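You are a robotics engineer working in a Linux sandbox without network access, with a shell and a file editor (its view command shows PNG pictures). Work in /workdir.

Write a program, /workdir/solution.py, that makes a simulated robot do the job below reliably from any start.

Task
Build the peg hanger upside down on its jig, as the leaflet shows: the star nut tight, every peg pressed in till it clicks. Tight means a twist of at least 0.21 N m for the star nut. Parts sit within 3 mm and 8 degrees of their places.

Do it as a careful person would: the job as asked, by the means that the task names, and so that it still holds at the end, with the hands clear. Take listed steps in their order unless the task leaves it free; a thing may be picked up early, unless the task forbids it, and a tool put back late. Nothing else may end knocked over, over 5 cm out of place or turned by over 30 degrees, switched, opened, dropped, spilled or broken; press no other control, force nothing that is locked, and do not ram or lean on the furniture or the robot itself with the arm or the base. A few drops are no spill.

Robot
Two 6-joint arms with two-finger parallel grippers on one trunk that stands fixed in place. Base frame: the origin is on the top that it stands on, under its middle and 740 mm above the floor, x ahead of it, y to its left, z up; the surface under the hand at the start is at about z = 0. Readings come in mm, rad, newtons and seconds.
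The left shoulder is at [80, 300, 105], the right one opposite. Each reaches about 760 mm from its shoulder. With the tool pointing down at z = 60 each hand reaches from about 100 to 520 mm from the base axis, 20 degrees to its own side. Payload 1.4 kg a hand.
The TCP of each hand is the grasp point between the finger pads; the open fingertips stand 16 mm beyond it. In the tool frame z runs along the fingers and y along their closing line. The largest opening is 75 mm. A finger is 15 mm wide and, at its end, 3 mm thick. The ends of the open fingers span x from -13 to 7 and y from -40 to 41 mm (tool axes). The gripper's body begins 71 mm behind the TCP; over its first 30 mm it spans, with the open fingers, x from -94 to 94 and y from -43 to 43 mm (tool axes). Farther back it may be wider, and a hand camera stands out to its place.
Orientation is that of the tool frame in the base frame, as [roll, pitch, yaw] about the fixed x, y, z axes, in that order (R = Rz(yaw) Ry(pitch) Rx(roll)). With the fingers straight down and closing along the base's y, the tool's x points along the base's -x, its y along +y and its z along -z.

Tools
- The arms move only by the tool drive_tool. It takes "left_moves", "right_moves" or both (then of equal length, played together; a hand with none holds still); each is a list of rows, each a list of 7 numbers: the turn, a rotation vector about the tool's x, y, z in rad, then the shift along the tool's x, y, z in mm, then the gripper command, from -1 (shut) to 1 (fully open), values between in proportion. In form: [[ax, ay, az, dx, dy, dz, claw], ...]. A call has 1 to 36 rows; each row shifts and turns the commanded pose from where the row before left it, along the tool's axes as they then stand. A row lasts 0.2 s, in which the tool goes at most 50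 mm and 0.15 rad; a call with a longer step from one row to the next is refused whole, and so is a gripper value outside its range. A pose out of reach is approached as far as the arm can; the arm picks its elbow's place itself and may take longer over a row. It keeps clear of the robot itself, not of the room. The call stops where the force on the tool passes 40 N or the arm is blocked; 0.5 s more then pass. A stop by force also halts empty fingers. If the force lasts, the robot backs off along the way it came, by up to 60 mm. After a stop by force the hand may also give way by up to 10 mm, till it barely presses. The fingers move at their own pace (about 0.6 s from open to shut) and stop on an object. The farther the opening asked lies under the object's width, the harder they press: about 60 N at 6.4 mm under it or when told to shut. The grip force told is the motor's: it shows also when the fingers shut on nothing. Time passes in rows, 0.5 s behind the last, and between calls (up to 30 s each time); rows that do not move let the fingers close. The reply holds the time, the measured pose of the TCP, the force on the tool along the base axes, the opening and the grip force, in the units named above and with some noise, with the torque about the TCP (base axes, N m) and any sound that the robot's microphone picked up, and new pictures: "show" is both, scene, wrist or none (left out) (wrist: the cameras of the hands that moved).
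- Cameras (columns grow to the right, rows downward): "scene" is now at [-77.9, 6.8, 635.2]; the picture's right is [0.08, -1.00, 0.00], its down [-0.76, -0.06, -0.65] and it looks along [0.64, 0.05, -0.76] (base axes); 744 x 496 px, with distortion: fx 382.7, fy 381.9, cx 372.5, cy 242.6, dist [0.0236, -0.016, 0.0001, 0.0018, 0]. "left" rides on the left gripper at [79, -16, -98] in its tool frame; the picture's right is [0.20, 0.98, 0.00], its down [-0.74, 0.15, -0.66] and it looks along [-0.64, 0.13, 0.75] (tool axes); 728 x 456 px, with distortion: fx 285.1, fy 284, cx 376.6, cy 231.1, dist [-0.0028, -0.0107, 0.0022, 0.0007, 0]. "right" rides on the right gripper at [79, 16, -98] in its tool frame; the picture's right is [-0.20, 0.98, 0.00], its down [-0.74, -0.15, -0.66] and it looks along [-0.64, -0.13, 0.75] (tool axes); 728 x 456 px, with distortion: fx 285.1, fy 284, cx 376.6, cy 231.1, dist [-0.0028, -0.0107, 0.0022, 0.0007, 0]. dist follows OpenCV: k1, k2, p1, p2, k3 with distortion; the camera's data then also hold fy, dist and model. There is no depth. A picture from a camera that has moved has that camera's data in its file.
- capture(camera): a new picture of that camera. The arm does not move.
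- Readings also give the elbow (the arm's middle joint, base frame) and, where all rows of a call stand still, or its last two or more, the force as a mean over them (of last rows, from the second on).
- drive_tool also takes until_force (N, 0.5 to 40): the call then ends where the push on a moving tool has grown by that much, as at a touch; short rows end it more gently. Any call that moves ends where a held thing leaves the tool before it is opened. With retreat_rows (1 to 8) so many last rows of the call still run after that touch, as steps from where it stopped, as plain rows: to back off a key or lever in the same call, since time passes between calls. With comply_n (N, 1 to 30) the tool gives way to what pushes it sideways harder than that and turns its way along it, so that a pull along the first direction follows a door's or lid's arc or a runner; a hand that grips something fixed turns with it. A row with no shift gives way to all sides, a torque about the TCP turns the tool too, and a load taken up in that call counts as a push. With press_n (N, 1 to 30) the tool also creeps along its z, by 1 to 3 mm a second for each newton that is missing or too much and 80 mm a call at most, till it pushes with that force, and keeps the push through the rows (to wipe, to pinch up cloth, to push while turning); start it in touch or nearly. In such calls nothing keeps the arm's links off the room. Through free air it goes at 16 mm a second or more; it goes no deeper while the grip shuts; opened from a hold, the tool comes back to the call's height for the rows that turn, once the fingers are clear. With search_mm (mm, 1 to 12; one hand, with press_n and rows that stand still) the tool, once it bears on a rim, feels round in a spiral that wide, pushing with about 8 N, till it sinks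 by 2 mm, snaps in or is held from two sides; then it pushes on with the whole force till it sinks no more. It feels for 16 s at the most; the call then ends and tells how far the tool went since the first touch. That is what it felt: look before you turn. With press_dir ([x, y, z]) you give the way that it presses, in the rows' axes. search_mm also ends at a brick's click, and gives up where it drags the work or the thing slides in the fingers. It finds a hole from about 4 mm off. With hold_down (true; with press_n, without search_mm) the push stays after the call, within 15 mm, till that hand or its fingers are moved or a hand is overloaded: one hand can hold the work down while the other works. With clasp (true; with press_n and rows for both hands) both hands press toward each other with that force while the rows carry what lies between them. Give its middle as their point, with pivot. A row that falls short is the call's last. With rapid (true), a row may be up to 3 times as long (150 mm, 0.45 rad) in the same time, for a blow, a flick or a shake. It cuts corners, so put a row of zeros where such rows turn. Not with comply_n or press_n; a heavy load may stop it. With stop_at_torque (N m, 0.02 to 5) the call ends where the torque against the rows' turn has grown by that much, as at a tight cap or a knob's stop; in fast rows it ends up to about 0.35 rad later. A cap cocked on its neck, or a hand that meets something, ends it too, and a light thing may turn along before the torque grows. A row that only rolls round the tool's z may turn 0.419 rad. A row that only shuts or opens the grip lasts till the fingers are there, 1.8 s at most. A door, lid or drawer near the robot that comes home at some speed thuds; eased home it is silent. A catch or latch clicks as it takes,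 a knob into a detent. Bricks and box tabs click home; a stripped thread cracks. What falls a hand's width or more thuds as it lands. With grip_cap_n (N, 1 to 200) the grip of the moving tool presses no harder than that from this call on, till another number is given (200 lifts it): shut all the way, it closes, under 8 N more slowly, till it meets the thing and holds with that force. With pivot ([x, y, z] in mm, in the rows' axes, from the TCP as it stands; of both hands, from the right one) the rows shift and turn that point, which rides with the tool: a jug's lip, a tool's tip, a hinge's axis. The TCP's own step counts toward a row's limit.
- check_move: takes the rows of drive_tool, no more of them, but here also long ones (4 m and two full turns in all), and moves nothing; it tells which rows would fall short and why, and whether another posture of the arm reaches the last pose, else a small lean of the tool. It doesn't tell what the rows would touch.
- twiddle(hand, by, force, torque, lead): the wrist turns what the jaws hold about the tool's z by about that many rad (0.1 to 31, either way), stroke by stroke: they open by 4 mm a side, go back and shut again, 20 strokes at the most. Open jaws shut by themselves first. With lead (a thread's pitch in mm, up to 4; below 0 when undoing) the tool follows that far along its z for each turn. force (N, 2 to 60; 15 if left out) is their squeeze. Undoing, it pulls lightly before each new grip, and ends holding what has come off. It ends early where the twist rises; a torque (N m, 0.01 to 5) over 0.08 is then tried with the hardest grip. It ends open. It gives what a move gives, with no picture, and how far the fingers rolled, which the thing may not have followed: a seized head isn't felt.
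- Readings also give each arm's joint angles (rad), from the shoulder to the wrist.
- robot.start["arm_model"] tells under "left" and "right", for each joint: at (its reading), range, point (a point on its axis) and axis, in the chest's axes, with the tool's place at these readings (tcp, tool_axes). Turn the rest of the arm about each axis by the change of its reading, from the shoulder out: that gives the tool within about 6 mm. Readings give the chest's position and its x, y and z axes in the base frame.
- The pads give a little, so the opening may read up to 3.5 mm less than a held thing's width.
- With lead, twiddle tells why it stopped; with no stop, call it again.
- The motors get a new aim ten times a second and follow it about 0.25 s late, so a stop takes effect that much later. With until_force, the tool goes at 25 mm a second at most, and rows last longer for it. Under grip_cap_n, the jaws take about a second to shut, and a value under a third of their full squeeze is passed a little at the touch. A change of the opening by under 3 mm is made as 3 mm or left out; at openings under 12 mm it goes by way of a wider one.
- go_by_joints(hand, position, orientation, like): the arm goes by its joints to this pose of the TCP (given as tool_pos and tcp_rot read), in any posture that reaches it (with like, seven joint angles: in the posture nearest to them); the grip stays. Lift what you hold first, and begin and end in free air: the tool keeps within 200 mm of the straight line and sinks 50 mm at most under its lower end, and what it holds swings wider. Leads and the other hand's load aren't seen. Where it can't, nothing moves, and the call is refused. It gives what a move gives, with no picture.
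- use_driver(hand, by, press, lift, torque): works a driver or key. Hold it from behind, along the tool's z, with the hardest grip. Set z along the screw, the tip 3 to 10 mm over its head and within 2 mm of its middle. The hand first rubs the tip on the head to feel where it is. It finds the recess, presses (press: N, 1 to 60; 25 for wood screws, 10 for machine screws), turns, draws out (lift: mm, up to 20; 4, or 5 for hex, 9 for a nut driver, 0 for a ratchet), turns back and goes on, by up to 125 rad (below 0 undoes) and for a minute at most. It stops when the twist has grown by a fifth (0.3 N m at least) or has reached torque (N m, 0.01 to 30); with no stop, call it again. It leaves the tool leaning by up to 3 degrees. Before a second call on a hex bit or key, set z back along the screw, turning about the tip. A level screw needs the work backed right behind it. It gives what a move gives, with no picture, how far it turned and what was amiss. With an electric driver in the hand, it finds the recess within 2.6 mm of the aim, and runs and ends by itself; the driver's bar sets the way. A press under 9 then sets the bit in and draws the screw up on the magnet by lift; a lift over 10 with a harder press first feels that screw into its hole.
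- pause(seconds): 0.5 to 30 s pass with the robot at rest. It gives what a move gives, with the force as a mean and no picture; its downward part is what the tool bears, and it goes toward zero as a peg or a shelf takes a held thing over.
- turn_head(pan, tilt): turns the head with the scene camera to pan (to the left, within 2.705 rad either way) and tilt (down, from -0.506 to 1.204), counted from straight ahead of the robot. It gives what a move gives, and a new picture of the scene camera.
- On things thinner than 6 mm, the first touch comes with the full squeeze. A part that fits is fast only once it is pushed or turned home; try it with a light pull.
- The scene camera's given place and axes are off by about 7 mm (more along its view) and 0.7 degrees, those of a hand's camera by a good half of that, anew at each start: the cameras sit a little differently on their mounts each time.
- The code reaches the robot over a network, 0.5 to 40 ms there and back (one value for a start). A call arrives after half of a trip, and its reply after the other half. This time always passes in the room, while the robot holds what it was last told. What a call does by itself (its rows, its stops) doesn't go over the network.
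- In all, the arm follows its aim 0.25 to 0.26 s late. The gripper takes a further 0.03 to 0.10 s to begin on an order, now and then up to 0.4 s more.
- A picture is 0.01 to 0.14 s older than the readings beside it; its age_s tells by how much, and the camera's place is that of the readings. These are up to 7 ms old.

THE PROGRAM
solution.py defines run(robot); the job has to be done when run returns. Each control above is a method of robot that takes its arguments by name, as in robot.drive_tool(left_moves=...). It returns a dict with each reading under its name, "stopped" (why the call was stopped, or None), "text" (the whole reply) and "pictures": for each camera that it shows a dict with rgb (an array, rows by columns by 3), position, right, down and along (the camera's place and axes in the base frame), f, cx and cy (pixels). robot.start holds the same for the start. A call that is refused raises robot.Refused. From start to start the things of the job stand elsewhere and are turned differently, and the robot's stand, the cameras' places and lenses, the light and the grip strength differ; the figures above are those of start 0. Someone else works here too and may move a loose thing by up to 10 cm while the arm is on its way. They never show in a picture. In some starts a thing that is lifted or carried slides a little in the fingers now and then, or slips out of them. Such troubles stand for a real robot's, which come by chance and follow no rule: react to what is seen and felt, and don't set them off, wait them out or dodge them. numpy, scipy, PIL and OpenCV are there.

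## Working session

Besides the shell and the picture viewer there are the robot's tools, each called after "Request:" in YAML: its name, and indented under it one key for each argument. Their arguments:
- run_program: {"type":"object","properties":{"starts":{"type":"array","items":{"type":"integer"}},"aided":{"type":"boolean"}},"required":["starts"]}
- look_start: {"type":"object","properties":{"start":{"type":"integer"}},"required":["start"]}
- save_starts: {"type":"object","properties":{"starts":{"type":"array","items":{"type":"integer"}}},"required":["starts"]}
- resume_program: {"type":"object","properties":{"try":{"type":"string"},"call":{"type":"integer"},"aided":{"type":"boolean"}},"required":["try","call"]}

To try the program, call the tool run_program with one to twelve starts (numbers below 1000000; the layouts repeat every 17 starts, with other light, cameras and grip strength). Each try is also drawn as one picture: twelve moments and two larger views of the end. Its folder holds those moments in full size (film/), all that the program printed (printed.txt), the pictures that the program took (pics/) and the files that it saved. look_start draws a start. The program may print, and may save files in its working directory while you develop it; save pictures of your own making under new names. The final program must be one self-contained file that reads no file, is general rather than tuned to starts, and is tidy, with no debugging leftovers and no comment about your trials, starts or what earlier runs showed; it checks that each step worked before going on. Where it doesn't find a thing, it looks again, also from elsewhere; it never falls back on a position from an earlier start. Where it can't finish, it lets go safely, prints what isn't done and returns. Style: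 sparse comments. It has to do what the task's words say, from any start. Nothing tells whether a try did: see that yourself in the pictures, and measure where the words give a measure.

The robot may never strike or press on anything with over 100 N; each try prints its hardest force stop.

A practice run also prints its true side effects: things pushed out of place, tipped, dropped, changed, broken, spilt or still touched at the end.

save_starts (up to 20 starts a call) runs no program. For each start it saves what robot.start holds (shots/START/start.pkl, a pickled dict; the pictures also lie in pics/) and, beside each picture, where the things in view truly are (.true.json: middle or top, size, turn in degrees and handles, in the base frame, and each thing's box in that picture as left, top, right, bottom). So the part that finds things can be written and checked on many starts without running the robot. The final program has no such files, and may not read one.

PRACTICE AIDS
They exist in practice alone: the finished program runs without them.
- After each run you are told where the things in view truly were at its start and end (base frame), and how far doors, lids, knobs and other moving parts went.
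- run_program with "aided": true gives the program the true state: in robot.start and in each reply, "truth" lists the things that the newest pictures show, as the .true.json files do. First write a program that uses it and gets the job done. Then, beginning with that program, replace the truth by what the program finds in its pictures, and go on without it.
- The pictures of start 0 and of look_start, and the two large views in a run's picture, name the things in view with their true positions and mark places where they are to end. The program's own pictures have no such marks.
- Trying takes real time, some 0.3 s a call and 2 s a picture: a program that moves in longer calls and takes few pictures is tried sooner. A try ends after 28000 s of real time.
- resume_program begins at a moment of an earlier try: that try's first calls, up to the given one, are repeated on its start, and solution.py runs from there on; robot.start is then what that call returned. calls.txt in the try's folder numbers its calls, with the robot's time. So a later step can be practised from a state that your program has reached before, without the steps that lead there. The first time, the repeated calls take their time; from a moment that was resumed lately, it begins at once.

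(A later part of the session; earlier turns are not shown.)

```bash
cd /workdir && cat src/f_eyes.py
```

```text
# ---------------------------------------------------------------- keeping track of the table

def slack_of(T, shift, height, tilt, turn):
    """The covariance, in its own axes, of a pose that may be off by so much sideways, upward, in tilt and in yaw."""
    R = np.kron(np.eye(2), T[:3, :3].T)
    return R @ np.diag([shift, shift, height, tilt, tilt, turn]) ** 2 @ R.T


def body_of(thing):
    if thing.state == 'fixed':
        return Body(thing.shape, thing.resting)
    if thing.state == 'placed':
        slacks = dict(hub=(.7, .05, .001, .02), bar=(.7, .2, .002, .02), disc=(.7, .3, .005, .01), nut=(.7, .5, .01, .15))
        slack = slacks.get(thing.kind, (.6, .5, .02, .05))
    else:
        slack = (6, 3, .1, .15) if thing.fell else (5, .2, .02, .2) if thing.kind in PEG_HEIGHT else (6, .15, .002, .15)
    return Body(thing.shape, thing.resting, slack_of(thing.resting, *slack))


def turned_round(thing):
    """The other poses that look much like the thing's from afar."""
    if thing.kind == 'bar' or 1 < tilt_of(thing.T) < 2:
        return [pose(thing.middle * [2, 2, 0], rz(np.pi)) @ thing.T]
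    turns = dict(nut=(20, 40), disc=(), stand=()).get(thing.kind, (90,))
    return [thing.T @ upright(0, 0, 0, turn * DEG) for turn in turns]


def refitted(view, thing, poses, blockers):
    """The thing's body as fitted from each of some rough poses, the best first."""
    like, results = copy.copy(thing), []
    for like.T in poses:
        trials = [body_of(like)]
        if thing.state == 'loose' and thing.kind != 'stand':
            trials.append(body_of(like))
            centre_on_colour(view, trials[1])
        if thing.state == 'loose' and thing.kind == 'bar':
            trials += [Body(thing.shape, trials[0].T @ upright(x, 0), trials[0].slack) for x in (-12, 12)]
        for body in trials:
            fit(view, [body], (14, 8, 4, 3), blockers, steady=True)
        results.append(max(trials, key=lambda body: body.support))
    return sorted(results, key=lambda body: -body.support)


PEG_CORE = np.array([(0, 0, 5), (4, 4, 15), (-4, 4, 15), (4, -4, 15), (-4, -4, 15), (0, 0, 30), (0, 0, 43)])


class Bench:
    """The arms, the things on the table, and the looking that keeps both known."""

    def __init__(self, robot):
        self.link, self.calibration = Link(robot), Calibration()
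        self.arms = [Arm(self.link, self.calibration, hand) for hand in HANDS]
        self.things, self.holes, self.table, self.busy = [], [], None, None

    def all(self, kind, state=None):
        return [t for t in self.things if t.kind == kind and state in (None, t.state)]

    def standing(self, *but):
        return [t for t in self.things if t.state not in ('held', 'lost') and t not in but]

    def other(self, arm):
        return self.arms[1 - self.arms.index(arm)]

    def obstacles(self, arm, *but):
        return Obstacles(self.standing(*but), self.other(arm).balls())

    @property
    def hub(self):
        return self.all('hub')[0].T

    @property
    def jig(self):
        return self.all('jig')[0].T

    def on_table(self, point, margin=10.):
        """Whether a point lies among the places where things have stood."""
        return np.max(self.table @ [point[0], point[1], 1]) < margin

    def go(self, arm, q):
        if q is None:
            raise Trouble('out of reach')
        if arm.cut_short:
            arm.sync()
        arm.follow(*route(arm, q, self.obstacles(arm)))

    def park(self, arm):
        heading = SIDE[arm.hand] * 25 * DEG
        q = inverse(arm.hand, pose(BASE[arm.hand] + rz(heading) @ [240, 0, 250], pointing(heading, 30 * DEG)))
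        if np.abs(q - arm.q).max() > 0.15:
            self.go(arm, q)

    def take_turn(self, arm):
        self.park(self.other(arm))

    # -------- the head's camera

    def scene_view(self, picture):
        view = View(picture)
        view.expect(view.T, np.diag([10, 10, 14, .015, .015, .015]) ** 2)
        for arm in self.arms:
            view.hide_balls(arm.balls())
        return view

    def scene_views(self):
        for pan, tilt in ((0, .87), (.5, .87), (-.5, .87), (0, 1.15), (1., .95), (-1., .95)):
            yield self.scene_view(self.link.call('turn_head', pan=pan, tilt=tilt)['pictures']['scene'])

    def hub_in(self, view, near, within, yaws):
        """The pose of the hub, as the view's camera is thought to stand, and the better pose of the camera."""
        given, best = view.T, (0, None, None)
        plates = search(view, view.colour('teal'), SHAPES['disc'], pose(UP * (PLATE_Z - 8)), near, within, 3, [0.])
        for T, yaw in itertools.product(plates, yaws):
            hub = upright(*T[:2, 3], 0, yaw)
            bodies = [Body(SHAPES[kind], hub) for kind in ('hub', 'jig')]
            up, middle = given[2, :3], apply(inv(given), hub[:3, 3])
            level = np.array([np.r_[6 * given[0, :3], 0, 0, 0], np.r_[6 * given[1, :3], 0, 0, 0], .12 * np.r_[np.cross(middle, up), up]])
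            trial = copy.copy(view)
            trial.expect(given, level.T @ level + view.spread)
            score = fit(trial, bodies, (8, 4, 3) if middle[2] > 450 else (20, 12, 6, 3))
            if score > best[0] and bodies[0].found(30) and bodies[1].support > .4:
                best = score, hub, trial.T
        return best[1:]

    def find_jig(self):
        for view in itertools.chain([self.scene_view(self.link.reply['pictures']['scene'])], self.scene_views()):
            hub, camera = self.hub_in(view, np.array([330, 0]), 420, np.arange(0, 90, 10) * DEG)
            if hub is not None:
                seen = view.T @ inv(camera) @ hub
                seen = upright(*apply(seen, UP * PLATE_Z)[:2], 0, yaw_of(seen))
                self.things = [Thing('hub', seen, 'fixed'), Thing('jig', seen, 'fixed')]
                view.T = seen @ inv(hub) @ camera
                return self.find_leaflet(view)
        raise Trouble('the hub and its jig are not to be seen')

    def find_leaflet(self, view):
        inside = [(0, y, z) for y in np.linspace(-195, 195, 7) for z in np.linspace(15, 282, 5)]
        outside = [(0, y, z) for y in np.linspace(-200, 200, 7) for z in (-20, 317)]
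        outside += [(0, y, z) for y in (-230, 230) for z in np.linspace(10, 290, 6)]
        grid = np.array(list(itertools.product(np.arange(-48, 401., 16), np.arange(-400, 401., 16), [0])))
        places, yaws = grid[norm(grid) > 140] + self.hub[:3, 3], np.arange(-85, 86, 5) * DEG
        scores = pattern_scores(view, view.colour('white'), apply(SHEET, inside), apply(SHEET, outside), places, yaws)
        for T, _ in best_places(scores, places, yaws, 50, 1, .25):
            body = Body(SHAPES['leaflet'], T, slack_of(T, 10, .3, .002, .05))
            fit(view, [body], blockers=[Body(SHAPES['jig'], self.hub)], steady=True)
            self.things = [t for t in self.things if t.kind != 'leaflet'] + [Thing('leaflet', body.T, 'fixed')]

    def align_scene(self, view):
        fit(view, [Body(t.shape, t.T) for t in self.things if t.state == 'placed' or t.kind in ('hub', 'jig')], (12, 6, 3))

    def spot(self, view, kind, count, near, within, rests=(np.eye(4),)):
        """Up to count parts of a kind that the view shows and that are not known yet."""
        shape, found, obstacles = SHAPES[kind], [], Obstacles(self.standing())
        known = [Body(t.shape, t.T) for t in self.standing()]
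        taken = view.covered_by([b for b in known if b.shape.colour == shape.colour and b.shape is not SHAPES['leaflet']], 1)
        image = np.maximum(view.colour(shape.colour) * ~taken, UNSEEN * view.covered_by(known))
        for rest in rests:
            yaws = np.arange(0, 360 if kind == 'bar' or abs(rest[2, 2]) < .9 else 1, 5) * DEG
            for T in search(view, image, shape, rest, near, within, count + 4, yaws):
                guess = Thing(kind, T)
                under = np.r_[guess.middle[:2], apply(T, shape.corners)[:, 2].min() - 3, 0]
                for T in [T] + turned_round(guess) if obstacles.gaps(under[None]).min() < 4 else []:
                    body = Body(shape, T, slack_of(T, 6, .15, .002, .15))
                    if kind != 'bar':
                        centre_on_colour(view, body)
                    fit(view, [body], (8, 4, 3), known, steady=True)
                    if body.found(10):
                        found.append(body)
        kept = []
        for body in sorted(found, key=lambda b: -b.support * b.seen ** .3):
            thing = Thing(kind, body.T)
            thing.level = 0.
            balls = moved_balls(body.T, shape.balls[shape.balls[:, 2] > 0] * [1, 1, 1, 0])
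            if len(kept) < count and Obstacles([t for t in self.standing() + kept if t.kind != 'jig']).gaps(balls).min() > -1:
                kept.append(thing)
        return kept

    def find_stand(self, view):
        """The stand and its nine pegs, from the grid of the pegs' colours."""
        colours = np.max([view.colour(c) for c in PEG_HEIGHT], 0) * ~view.covered_by([body_of(t) for t in self.all('leaflet')], 3)
        places = coloured_places(view, colours, STAND_TOP + 25, 3., self.hub[:3, 3], 520)
        inside = np.vstack([hole + PEG_CORE - UP * (STAND_TOP + 25) for hole in STAND_HOLES])
        yaws = np.arange(0, 90, 2) * DEG
        if not len(places):
            return
        scores = pattern_scores(view, colours, inside, np.zeros((0, 3)), places, yaws)
        for T, _ in best_places(scores, places, yaws, 20, 1, .7):
            stand = Thing('stand', shifted(T, -UP * T[2, 3]))
            poses = [stand.T @ pose(hole) for hole in STAND_HOLES]
            axes = view.project(np.array([apply(P, np.outer(np.linspace(12, 44, 9), UP)) for P in poses]))
            kinds = ['yellow'] * 4 + ['red'] * 4 + ['green']
            match = np.array([sample(view.colour(kind), axes).mean(1) for kind in kinds])
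            if view.shows(axes).mean() > .7:
                pairs = list(zip(*linear_sum_assignment(-match)))
                self.things += [stand] + [Thing(kinds[i], poses[j]) for i, j in pairs]
                self.holes = [(STEM_RADIUS[kinds[i]], STAND_HOLES[j]) for i, j in pairs]

    def follow_stand(self, view):
        """Finds the stand again by the pegs that are left in it."""
        stand = self.all('stand')[0]
        pegs = [t for t in self.things if t.in_stand]
        free = ~view.covered_by([body_of(t) for t in self.things if t.kind == 'leaflet' or t.base], 3)
        places, turns = grid_round(stand.T[:3, 3], 141, 3, 0), np.arange(-48, 49, 3) * DEG
        yaws = yaw_of(stand.T) + turns
        scores = np.mean([pattern_scores(view, view.colour(peg.kind) * free, apply(inv(stand.T) @ peg.T, PEG_CORE), np.zeros((0, 3)),
                                         places, yaws) for peg in pegs], 0) - .4 * np.abs(turns)
        for T, _ in best_places(scores, places, yaws, 20, 1, .7):
            move = T @ inv(stand.T)
            for thing in pegs + [stand]:
                thing.T, thing.state, thing.checked = move @ thing.T, 'loose', False
            return True
        return False

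    def survey(self):
        wanted = {kind: count for kind, count in COUNT.items() if kind not in PEG_HEIGHT}
        for number, view in enumerate(self.scene_views()):
            self.align_scene(view)
            if number == 0:
                self.find_leaflet(view)
            if not self.all('stand'):
                self.find_stand(view)
            for kind, count in wanted.items():
                if len(self.all(kind)) < count:
                    self.things += self.spot(view, kind, count - len(self.all(kind)), self.hub[:3, 3], 600)
            if self.all('stand') and all(len(self.all(kind)) == count for kind, count in wanted.items()):
                break
        if not self.all('stand'):
            raise Trouble('the stand with the pegs is not to be seen')
        self.table = ConvexHull([t.middle[:2] for t in self.things] + [base[:2] for base in BASE.values()]).equations
        for kind, count in wanted.items():
            likely = np.mean([t.middle for t in self.all(kind) or self.all('hub')], 0)
            self.things += [Thing(kind, upright(*likely[:2]), 'lost') for _ in range(count - len(self.all(kind)))]

    # -------- the hands' cameras

    def learn(self, J, view):
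        x, y, yaw = self.calibration.learn(J, offset(view.expected, view.T), view.cov)
        if self.things:
            middle = pose(self.jig[:3, 3])
            for thing in self.things:
                thing.T = middle @ upright(x, y, 0, yaw) @ inv(middle) @ thing.T

    def fit_fingers(self, arm, view):
        """Finds the camera's seat from the outline of the open fingers."""
        J, best = self.calibration.seat_slopes(arm.hand), (0, None)
        spread = self.calibration.spread(J)
        for guess in itertools.product(*[(0, -5, 5) if spread[0, 0] > 4 else (0,)] * 2, [0]):
            trial = copy.copy(view)
            trial.expect(arm.mount, spread)
            trial.T = nudged(trial.T, np.r_[guess, 0, 0, 0])
            bodies = [Body(FINGERS[side], pose((0, side * arm.gap / 2, 0))) for side in FINGERS]
            score = fit(trial, bodies, (14, 8, 4, 3))
            if score > best[0] and min(b.support for b in bodies) > .65:
                best = score, trial
        if best[1]:
            best[1].cov = np.linalg.inv(np.linalg.inv(spread) * .8 + np.linalg.inv(best[1].cov) * .2)
            self.learn(J, best[1])

    def hand_view(self, arm, fingers=False):
        view = View(self.link.call('capture', camera=arm.hand)['pictures'][arm.hand])
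        self.calibration.moved_to(arm.hand, arm.reading)
        if fingers:
            self.fit_fingers(arm, view)
        view.slopes = self.calibration.camera_slopes(arm.hand, arm.reading, arm.T @ arm.mount, self.jig[:3, 3])
        view.expect(arm.T @ arm.mount, self.calibration.spread(view.slopes))
        view.hidden = view.covered_by(arm.fingers(), 3)
        view.hidden[-45:] = True
        return view

    def calibrate(self, arm):
        """Looks at the hub from several sides."""
        self.take_turn(arm)
        arm.open(Arm.WIDEST)
        good = 0
        for swing, distance in ((0, 230), (45, 185), (-45, 185), (20, 270), (-20, 200), (0, 300)):
            _, q = viewpoint(arm, apply(self.hub, UP * PLATE_Z), self.obstacles(arm), distance, swing * DEG, 35)
            if q is None:
                continue
            self.go(arm, q)
            view = self.hand_view(arm, fingers=True)
            if not good:
                hub, camera = self.hub_in(view, self.hub[:3, 3], 70, yaw_of(self.hub) + np.array([0, -.06, .06]))
                if hub is None:
                    continue
                view.T = self.hub @ inv(hub) @ camera
            bodies = [Body(t.shape, t.T) for t in self.things if t.kind in ('hub', 'jig')]
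            fit(view, bodies, (16, 8, 4, 3) if good else (4, 3), self.blockers(view, 'hub', 'jig'))
            if bodies[0].found() and bodies[1].found():
                self.learn(view.slopes, view)
                good += 1
            if good == 3:
                break
        if not good:
            raise Trouble(f'the {arm.hand} hand does not see the hub')

    def in_view(self, view):
        near = []
        for thing in self.standing():
            X = apply(inv(view.T) @ thing.T, thing.shape.points[::25])
            if thing.kind != 'leaflet' and np.any((X[:, 2] > 15) & (norm(X) < 420) & view.shows(view.pixels(X))):
                near.append(thing)
        return near

    def blockers(self, view, *but):
        return [Body(t.shape, t.T) for t in self.in_view(view) if t.kind not in but]

    def held_body(self, arm, hold, slack):
        """The held part as a body; the slack is given in the tool's axes."""
        R = np.kron(np.eye(2), hold[:3, :3].T)
        R[5] *= .2 if arm.held.kind in PEG_HEIGHT else 1
        body = Body(arm.held.shape, inv(arm.mount) @ hold, R @ np.diag(slack) ** 2 @ R.T, held=True)
        x, _, z = apply(hold, body.shape.points).T
        body.weight = body.weight * np.where((z < 0) & (x < 12), .25, 1)  # in the fingers' shadow
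        return body

    def look(self, arm, hold_slack=None):
        """Takes a picture with the hand and brings up to date what it shows. Returns the view and each thing's body."""
        view = self.hand_view(arm)
        bodies = {thing: body_of(thing) for thing in self.in_view(view)}
        if arm.held:
            bodies[arm.held] = self.held_body(arm, arm.hold, hold_slack or [1, .5, 1, .015, .03, .015])
        for thing, body in bodies.items():
            if thing.state == 'loose' and not thing.checked:
                bodies[thing] = self.tell_apart(view, thing, [b for b in bodies.values() if b is not body])
        if not bodies:
            return view, bodies
        fit(view, list(bodies.values()), (9, 5, 3))
        good = [body for body in bodies.values() if body.found(4)]
        if not good:
            return view, bodies
        fit(view, good, (3,), [body for body in bodies.values() if body not in good])
        self.learn(view.slopes, view)
        follow = arm.T @ arm.mount @ inv(view.T)
        for thing, body in bodies.items():
            if body.found() and body.held:
                arm.holds_at(arm.mount @ body.T)
            elif body.found(25) and body.slack is not None:
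                thing.T = follow @ body.T
            elif body.seen > 40 and body.slack is not None and not body.held:
                bodies[thing] = self.look_harder(view, thing, [b for b in bodies.values() if b is not body])
                thing.T = follow @ bodies[thing].T if bodies[thing].found() else thing.T
        for peg in self.things:
            if peg.base:
                peg.T = peg.base[0].T @ peg.base[1]
        return view, bodies

    def look_harder(self, view, thing, blockers):
        """The body of a thing that may have been nudged or turned a little."""
        turns = (-.05, .05, 0) if thing.kind == 'bar' else (-.3, .3, 0) if thing.kind in PEG_HEIGHT else (0,)
        best = refitted(view, thing, [thing.resting @ upright(0, 0, 0, turn) for turn in turns], blockers)[0]
        best.support *= best.support > .62
        return best

    def tell_apart(self, view, thing, blockers):
        """The body of a thing in whichever of its like poses fits the view best."""
        trials = refitted(view, thing, [thing.T] + turned_round(thing), blockers)
        lead = trials[0].support - trials[-1].support
        thing.checked = trials[0].found(60) and (thing.kind in ('disc', 'nut', 'stand') or lead > 0.03)
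        return trials[0]
```

```bash
cd /workdir && cat src/a_geom.py src/b_shapes.py
```

```text
"""Builds the peg hanger on its jig. Lengths are in mm, angles in rad, poses are 4 x 4 matrices."""
import copy
import functools
import itertools
import re

import cv2
import numpy as np
from scipy.optimize import linear_sum_assignment
from scipy.spatial import ConvexHull
from scipy.spatial.transform import Rotation

DEG = np.pi / 180
UP = np.array([0., 0, 1])
HANDS = ('left', 'right')


# ---------------------------------------------------------------- geometry

def rx(a):
    c, s = np.cos(a), np.sin(a)
    return np.array([[1, 0, 0], [0, c, -s], [0, s, c]])


def ry(a):
    c, s = np.cos(a), np.sin(a)
    return np.array([[c, 0, s], [0, 1, 0], [-s, 0, c]])


def rz(a):
    c, s = np.cos(a), np.sin(a)
    return np.array([[c, -s, 0], [s, c, 0], [0, 0, 1]])


def pose(p=(0, 0, 0), R=None):
    T = np.eye(4)
    T[:3, 3] = p
    if R is not None:
        T[:3, :3] = R
    return T


def inv(T):
    return pose(-T[:3, :3].T @ T[:3, 3], T[:3, :3].T)


def apply(T, X):
    return np.asarray(X, float) @ T[:3, :3].T + T[:3, 3]


def shifted(T, d):
    return pose(T[:3, 3] + d, T[:3, :3])


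def rotvec(R):
    return Rotation.from_matrix(R).as_rotvec()


def rotmat(v):
    return cv2.Rodrigues(np.asarray(v, float))[0]


def nudged(T, v):
    """T moved by v = (shift, turn), given in its own axes."""
    return T @ pose(v[:3], rotmat(v[3:]))


def offset(A, B):
    """The v for which nudged(A, v) is B."""
    D = inv(A) @ B
    return np.r_[D[:3, 3], rotvec(D[:3, :3])]


def apart(A, B):
    """The shift and the turn from A to B, in the room's axes."""
    return np.r_[B[:3, 3] - A[:3, 3], rotvec(B[:3, :3] @ A[:3, :3].T)]


def blend(A, B, s):
    return nudged(A, s * offset(A, B))


def wrap(a, period=2 * np.pi):
    return (a + period / 2) % period - period / 2


def yaw_of(T):
    return np.arctan2(T[1, 0] - T[0, 1], T[0, 0] + T[1, 1])


def tilt_of(T):
    return np.arccos(np.clip(T[2, 2], -1, 1))


def upright(x, y, z=0., yaw=0.):
    return pose((x, y, z), rz(yaw))


def unit(v):
    v = np.asarray(v, float)
    return v / np.maximum(np.linalg.norm(v, axis=-1, keepdims=True), 1e-12)


def norm(v):
    return np.linalg.norm(v, axis=-1)


# ---------------------------------------------------------------- arm kinematics

BASE = {'left': np.array([60., 300, 0]), 'right': np.array([60., -300, 0])}
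SIDE = {'left': 1., 'right': -1.}
FLIP = np.diag([-1., 1, -1])
Q_LOW = np.array([-2.55, -1.535, -1.08, -3.106, -1.535, -2.059])
Q_HIGH = np.array([2.55, 2.059, 1.483, -0.035, 1.535, 2.059])
STIFFNESS = np.array([80., 80, 80, 10, 10, 10])
UPPER, FORE, FORE_ANGLE, REACH = 264., np.hypot(245, 60), np.arctan2(245, 60), 760.


def chain(hand, q):
    """A point and the axis of each joint, and the pose of the TCP."""
    R = rz(q[0])
    points, axes = [BASE[hand]], [UP]
    p = BASE[hand] + R @ [20, 0, 105]
    for i, link in ((1, [0, 0, UPPER]), (2, [245, 0, 60]), (3, [0, 0, -74])):
        points.append(p)
        axes.append(R[:, 1])
        R = R @ ry(q[i])
        p = p + R @ link
    points += [p, p]
    axes.append(R[:, 0])
    R = R @ rx(q[4])
    axes.append(R[:, 2])
    R = R @ rz(q[5])
    return np.array(points), np.array(axes), pose(p + R @ [-44, 0, -166.3], R @ FLIP)


def forward(hand, q):
    return chain(hand, q)[2]


def jacobian(hand, q, at=None):
    points, axes, T = chain(hand, q)
    return np.vstack([np.cross(axes, (T[:3, 3] if at is None else at) - points).T, axes.T])


def inverse(hand, T):
    """Joint angles for a pose of the TCP; beyond reach the elbow's angle comes out past its limit."""
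    w = apply(T, [-44, 0, -166.3]) - BASE[hand]
    q1 = np.arctan2(w[1], w[0])
    M = rz(-q1) @ T[:3, :3] @ FLIP
    pitch = np.arctan2(M[0, 2], M[2, 2])
    x = np.hypot(w[0], w[1]) - 20 + 74 * np.sin(pitch)
    z = w[2] - 105 + 74 * np.cos(pitch)
    c = (x * x + z * z - UPPER ** 2 - FORE ** 2) / (2 * UPPER * FORE)
    bend = np.arccos(np.clip(c, -1, 1)) - max(c - 1, 0)
    q2 = np.arctan2(x, z) - np.arctan2(FORE * np.sin(bend), UPPER + FORE * np.cos(bend))
    q3 = bend - FORE_ANGLE
    return np.array([q1, q2, q3, pitch - q2 - q3, np.arcsin(np.clip(-M[1, 2], -1, 1)), np.arctan2(M[1, 0], M[1, 1])])


def press_lead(hand, q):
    """How far the joints' commands have to lead for each newton with which the TCP presses down."""
    return -jacobian(hand, q)[2] / 1000 / STIFFNESS


def joint_room(q):
    return min(np.min(q - Q_LOW), np.min(Q_HIGH - q))


def pointing(heading, lean):
    """Tool axes with the fingers leaning from straight down toward the heading, closing level."""
    return rz(heading) @ ry(-lean) @ FLIP


# ---------------------------------------------------------------- shapes of the parts

def ring(r, count, centre=(0, 0)):
    a = np.arange(count) * 2 * np.pi / count
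    return np.c_[r * np.cos(a), r * np.sin(a)] + centre


def rounded(x0, x1, y0, y1, r, count=4):
    a = np.linspace(0, np.pi / 2, count + 1)
    corners = ((x1 - r, y1 - r), (x0 + r, y1 - r), (x0 + r, y0 + r), (x1 - r, y0 + r))
    return np.vstack([np.c_[np.cos(a + k * np.pi / 2), np.sin(a + k * np.pi / 2)] * r + c for k, c in enumerate(corners)])


def oblong(x0, x1, y0, y1):
    return np.array([[x1, y1], [x0, y1], [x0, y0], [x1, y0]], float)


def at_level(outline, z):
    return np.c_[outline, np.full(len(outline), z)]


class Shape:
    """Points along the edges of a part, and the convex solids that hide what lies behind them."""
    PLANES = 18

    def __init__(self, colour, spacing=1.5):
        self.colour, self.step = colour, spacing
        self.rows, self.hulls, self.blocks = [], [], []

    def edge(self, a, b, n1, n2, T, weight=1., inner=0):
        length = norm(b - a)
        count = max(1, round(length / self.step + 0.013))
        if weight > 0:
            smooth = np.dot(n1, n2) > 0.85
            rest = np.r_[T[:3, :3] @ (b - a) / length, T[:3, :3] @ n1, T[:3, :3] @ n2, smooth, length / count, weight, inner]
            s = (np.arange(count)[:, None] + 0.5) / count
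            self.rows.append(np.c_[apply(T, a + s * (b - a)), np.tile(rest, (count, 1))])

    def solid(self, corners, T=np.eye(4)):
        self.hulls.append(apply(T, corners))

    def loft(self, loops, T=np.eye(4), foot=1., top=1., weight=1.):
        """Edges of a closed skin over anticlockwise loops of points, from the lowest up."""
        loops = np.array(loops)
        ahead = np.roll(loops, -1, 1)
        sides = unit(np.cross(ahead[1:] - loops[:-1], loops[1:] - ahead[:-1]))
        faces = np.concatenate([np.broadcast_to(-UP, sides[:1].shape), sides, np.broadcast_to(UP, sides[:1].shape)])
        for k, i in itertools.product(range(len(loops)), range(loops.shape[1])):
            part = foot if k == 0 else top if k == len(loops) - 1 else 1
            self.edge(loops[k, i], ahead[k, i], faces[k, i], faces[k + 1, i], T, weight * part)
            if k:
                self.edge(loops[k - 1, i], loops[k, i], sides[k - 1, i - 1], sides[k - 1, i], T, weight)

    def prism(self, outline, z0, z1, T=np.eye(4), solid=None, **weights):
        self.loft([at_level(outline, z0), at_level(outline, z1)], T, **weights)
        solid = outline if solid is None else solid
        if len(solid):
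            self.solid(np.vstack([at_level(solid, z0), at_level(solid, z1)]), T)

    def lathe(self, profile, centre=(0, 0), T=np.eye(4), **weights):
        """A round body from (radius, z) pairs."""
        wide = max(r for r, _ in profile)
        count = 24 if wide < 14 else 96
        self.loft([at_level(ring(r * (1 + 3.3 / count ** 2), count, centre), z) for r, z in profile], T, **weights)
        (r0, z0), (r1, z1) = profile[0], profile[-1]
        z1 -= (wide - r1) / 2
        self.solid(np.vstack([at_level(ring(wide, 16, centre), z) for z in (z0 + (wide - r0) / 2, z1)]), T)

    def hole(self, r, z, centre=(0, 0), T=np.eye(4), weight=1.):
        rim = at_level(ring(r * 1.008, 20, centre), z)
        for a, b in zip(rim, np.roll(rim, -1, 0)):
            self.edge(a, b, UP, unit(np.r_[centre, z] - (a + b) / 2), T, weight, inner=1)

    def block(self, x0, x1, half, z0, z1, corner=0., T=np.eye(4)):
        """A box with rounded upright edges that the arms have to keep clear of."""
        self.blocks.append((T @ pose(((x0 + x1) / 2, 0, (z0 + z1) / 2)), ((x1 - x0) / 2, half, (z1 - z0) / 2, corner)))

    def post(self, r, z0, z1, x=0., T=np.eye(4)):
        self.block(x - r, x + r, r, z0, z1, r, T)

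    def done(self, balls=()):
        self.balls = np.array(balls, float).reshape(-1, 4)
        self.corners = np.vstack(self.hulls)
        self.middle = (self.corners.min(0) + self.corners.max(0)) / 2
        rows = np.vstack(self.rows)
        self.points, self.tangents, self.normal1, self.normal2 = (rows[:, k:k + 3] for k in (0, 3, 6, 9))
        self.smooth, self.spacing, self.weight, self.inner = rows[:, 12] > 0, rows[:, 13], rows[:, 14], rows[:, 15]
        self.rank = np.arange(len(rows)) * 0.618034 % 1
        planes = []
        for corners in self.hulls:
            eq = np.unique(ConvexHull(corners).equations.round(6), axis=0)
            planes.append(np.resize(eq, (self.PLANES, 4)) + [0, 0, 0, 0.2])
        centres = np.array([(c.min(0) + c.max(0)) / 2 for c in self.hulls])
        self.solids = np.array(planes), centres, np.array([norm(c - m).max() for c, m in zip(self.hulls, centres)])
        return self


JIG_Z, PLATE_Z, STUD_Z, PIN_AT, PIN_HEIGHT = 88.2, 93., 139.3, 27., 12.1
BAR_TOP, SOCKET_TOP, SOCKET_AT = 13.4, 17.6, {'yellow': 63.1, 'red': 123.2}
DISC_TOP, NUT_TOP, STEM = 17.8, 32.7, 10.
BAR_SEAT, DISC_SEAT, NUT_SEAT, PITCH = 93.8, 107.5, 125.1, 1.25
PEG_HEIGHT = {'yellow': 65.3, 'red': 48.7, 'green': 57.4}
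PEG_WIDTH = {'yellow': 13.7, 'red': 11.75, 'green': 13.7}
STEM_RADIUS = {'yellow': 2.95, 'red': 2.2, 'green': 3.7}
STAND_TOP = 15.
STAND_HOLES = np.array(list(itertools.product((-52, 0, 52), (-52, 0, 52), [STAND_TOP])))
QUARTERS = [upright(0, 0, 0, k * np.pi / 2) for k in range(4)]


def hub_shape():
    s = Shape('teal')
    s.lathe([(43.75, PLATE_Z - 4.6), (43.75, PLATE_Z)], foot=.3)
    s.lathe([(3.7, PLATE_Z), (3.7, STUD_Z - 1.2), (2.7, STUD_Z)], foot=.3)
    s.post(44, JIG_Z, PLATE_Z)
    s.post(4, PLATE_Z, STUD_Z)
    for T in QUARTERS:
        top = PLATE_Z + PIN_HEIGHT
        s.lathe([(2.8, PLATE_Z), (2.8, top - 1), (2, top)], (PIN_AT, 0), T, foot=.5)
        for y0, y1 in ((9.35, 12), (-12, -9.35)):
            s.prism(oblong(31.85, 41.05, y0, y1), PLATE_Z, PLATE_Z + 8.3, T, foot=.5)
        s.post(3, PLATE_Z, top, PIN_AT, T)
        s.block(32, 41, 12, PLATE_Z, PLATE_Z + 8.3, T=T)
    return s.done()


def jig_shape():
    s, askew = Shape('wood', 3), upright(0, 0, 0, np.pi / 4)
    outline = np.vstack([apply(askew @ T, [[130.4, -102.3, 0], [130.4, 102.3, 0]])[:, :2] for T in QUARTERS])
    s.prism(outline, JIG_Z - 14, JIG_Z, foot=.3, weight=.5)
    s.block(-131, 131, 131, 0, JIG_Z, 40, askew)
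    for T in QUARTERS:
        s.prism(oblong(65.25, 159.9, -13.65, 13.65), JIG_Z, PLATE_Z - .15, T, foot=.3, weight=.5)
        s.block(65, 160, 14, JIG_Z, PLATE_Z, T=T)
    return s.done()


def bar_shape():
    s = Shape('white')
    s.prism(rounded(-11.15, 135, -8, 8, 4.4, 3), 0, BAR_TOP, foot=.5)
    s.hole(3.5, BAR_TOP, weight=2)
    for colour, x in SOCKET_AT.items():
        s.lathe([(7.85, BAR_TOP), (7.85, SOCKET_TOP)], (x, 0), foot=.3)
        s.hole(STEM_RADIUS[colour] + .45, SOCKET_TOP, (x, 0), weight=2)
    s.block(-11, 135, 8, 0, SOCKET_TOP, 4)
    return s.done([(x, 0, 8, 10) for x in np.linspace(-3, 127, 12)])


def disc_shape():
    s = Shape('teal')
    s.lathe([(40, 0), (40, 4.6)], foot=.5)
    s.lathe([(13, 4.6), (13, DISC_TOP)], foot=.5)
    s.hole(4.45, DISC_TOP, weight=2)
    s.post(40, 0, 5)
    s.post(13, 5, DISC_TOP)
    return s.done([(x, y, 3, 6) for x, y in np.vstack([ring(35, 18), ring(22, 10)])] + [(0, 0, 9, 12)])


def nut_shape():
    s = Shape('white', 1.2)
    star = 16.78 + np.cos(np.arange(72) * np.pi / 6)[:, None]
    s.loft([at_level(ring(1, 72) * (star - cut), z) for cut, z in ((0, 0), (0, 19.1), (1, 20.1))], foot=.5)
    s.solid(np.vstack([at_level(ring(17.2, 6), z) for z in (0, 19.8)]))
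    s.lathe([(8.95, 20.1), (8.95, NUT_TOP)], foot=.3)
    s.hole(4.15, NUT_TOP, weight=2)
    s.post(18, 0, 20.3)
    s.post(9, 20.3, NUT_TOP)
    return s.done([(x, y, 9, 11) for x, y in ring(9, 6)] + [(0, 0, 25, 10)])


def peg_shape(colour):
    """The origin is under the flange; x stands square on the two flat faces."""
    s, height, half, r = Shape(colour, 1.2), PEG_HEIGHT[colour], PEG_WIDTH[colour] / 2, STEM_RADIUS[colour]
    side = [(y, 4.1 + k * (height - 4.1)) for y, k in ((8.8, 0), (7.5, .48), (6.2, .69), (2.35, 1))]
    other = [(-y, z) for y, z in side[::-1]]
    crotch = 4.1 + .49 * (height - 4.1)
    outline = side + [(0, height - 2.7)] + other + [(-5.4, 4.1), (-1.7, crotch), (1.7, crotch), (5.4, 4.1)]
    solid = side[:3] + [(2.4, height - 2.7), (-2.4, height - 2.7)] + other[1:]
    s.prism(np.array(outline), -half, half, pose(R=np.roll(np.eye(3), 1, 0)), np.array(solid))
    s.lathe([(7.25, 0), (7.25, 5.2)], foot=.5)
    s.lathe([(r - .7, -STEM), (r, .8 - STEM), (r, 0)], top=0, weight=2)
    s.block(-7, 7, 9, 0, .7 * height)
    s.block(-7, 7, 5, .7 * height, height)
    return s.done([(0, 0, z, 9) for z in np.linspace(7, height - 7, 5)] + [(0, 0, 3 - STEM, 3)])


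def stand_shape():
    s = Shape('wood', 3)
    s.prism(rounded(-78, 78, -78, 78, 4.8, 3), 0, STAND_TOP, foot=.3, weight=.5)
    for hole in STAND_HOLES:
        s.hole(3.3, STAND_TOP, hole[:2], weight=2)
    s.block(-78, 78, 78, 0, STAND_TOP)
    return s.done()


SHEET = pose(R=ry(25 * DEG))


def leaflet_shape():
    """The origin is the middle of the sheet's foot; it leans back along x."""
    s = Shape('white', 4)
    s.prism(oblong(0, 3, -210, 210), 0, 297, SHEET, weight=.5)
    s.block(-5, 40, 215, 0, 302, T=SHEET)
    s.block(60, 200, 215, 0, 100)
    return s.done()


def finger_shape(side):
    s = Shape('dark', 2)
    levels = ((-38, -54.1, 4.85, 2.4, 18.3), (-12.9, -31.2, 5, 1.1, 7.7), (13.5, -7, 5.1, -.3, 2.9))
    loops = [at_level(oblong(x0, x1, *sorted((side * y0, side * y1))), z) for z, x0, x1, y0, y1 in levels]
    s.loft(loops, foot=0)
    root = [(x, side * y, z) for x in (-90, 6) for y in (3, 27) for z in (-60, -80)]
    for corners in (np.vstack(loops[1:]), np.vstack(loops[:2]), np.vstack([loops[0], root])):
        s.solid(corners)
    return s.done()


SHAPES = dict(hub=hub_shape(), jig=jig_shape(), bar=bar_shape(), disc=disc_shape(), nut=nut_shape(),
              stand=stand_shape(), leaflet=leaflet_shape(), **{c: peg_shape(c) for c in PEG_HEIGHT})
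FINGERS = {side: finger_shape(side) for side in (1, -1)}


def resting_on_table(kind, R):
    return pose(-UP * (SHAPES[kind].corners @ R[2]).min(), R)


def rests_of(kind):
    """The ways in which a part can lie on a level surface."""
    turns = dict(bar=[rx(k * np.pi / 2) for k in range(4)], disc=[rx(0), rx(np.pi)],
                 nut=[rx(0), rx(np.pi), ry(90 * DEG) @ rz(30 * DEG)]).get(kind, [ry(91 * DEG), rx(-92.6 * DEG)])
    return [resting_on_table(kind, R) for R in turns]
```

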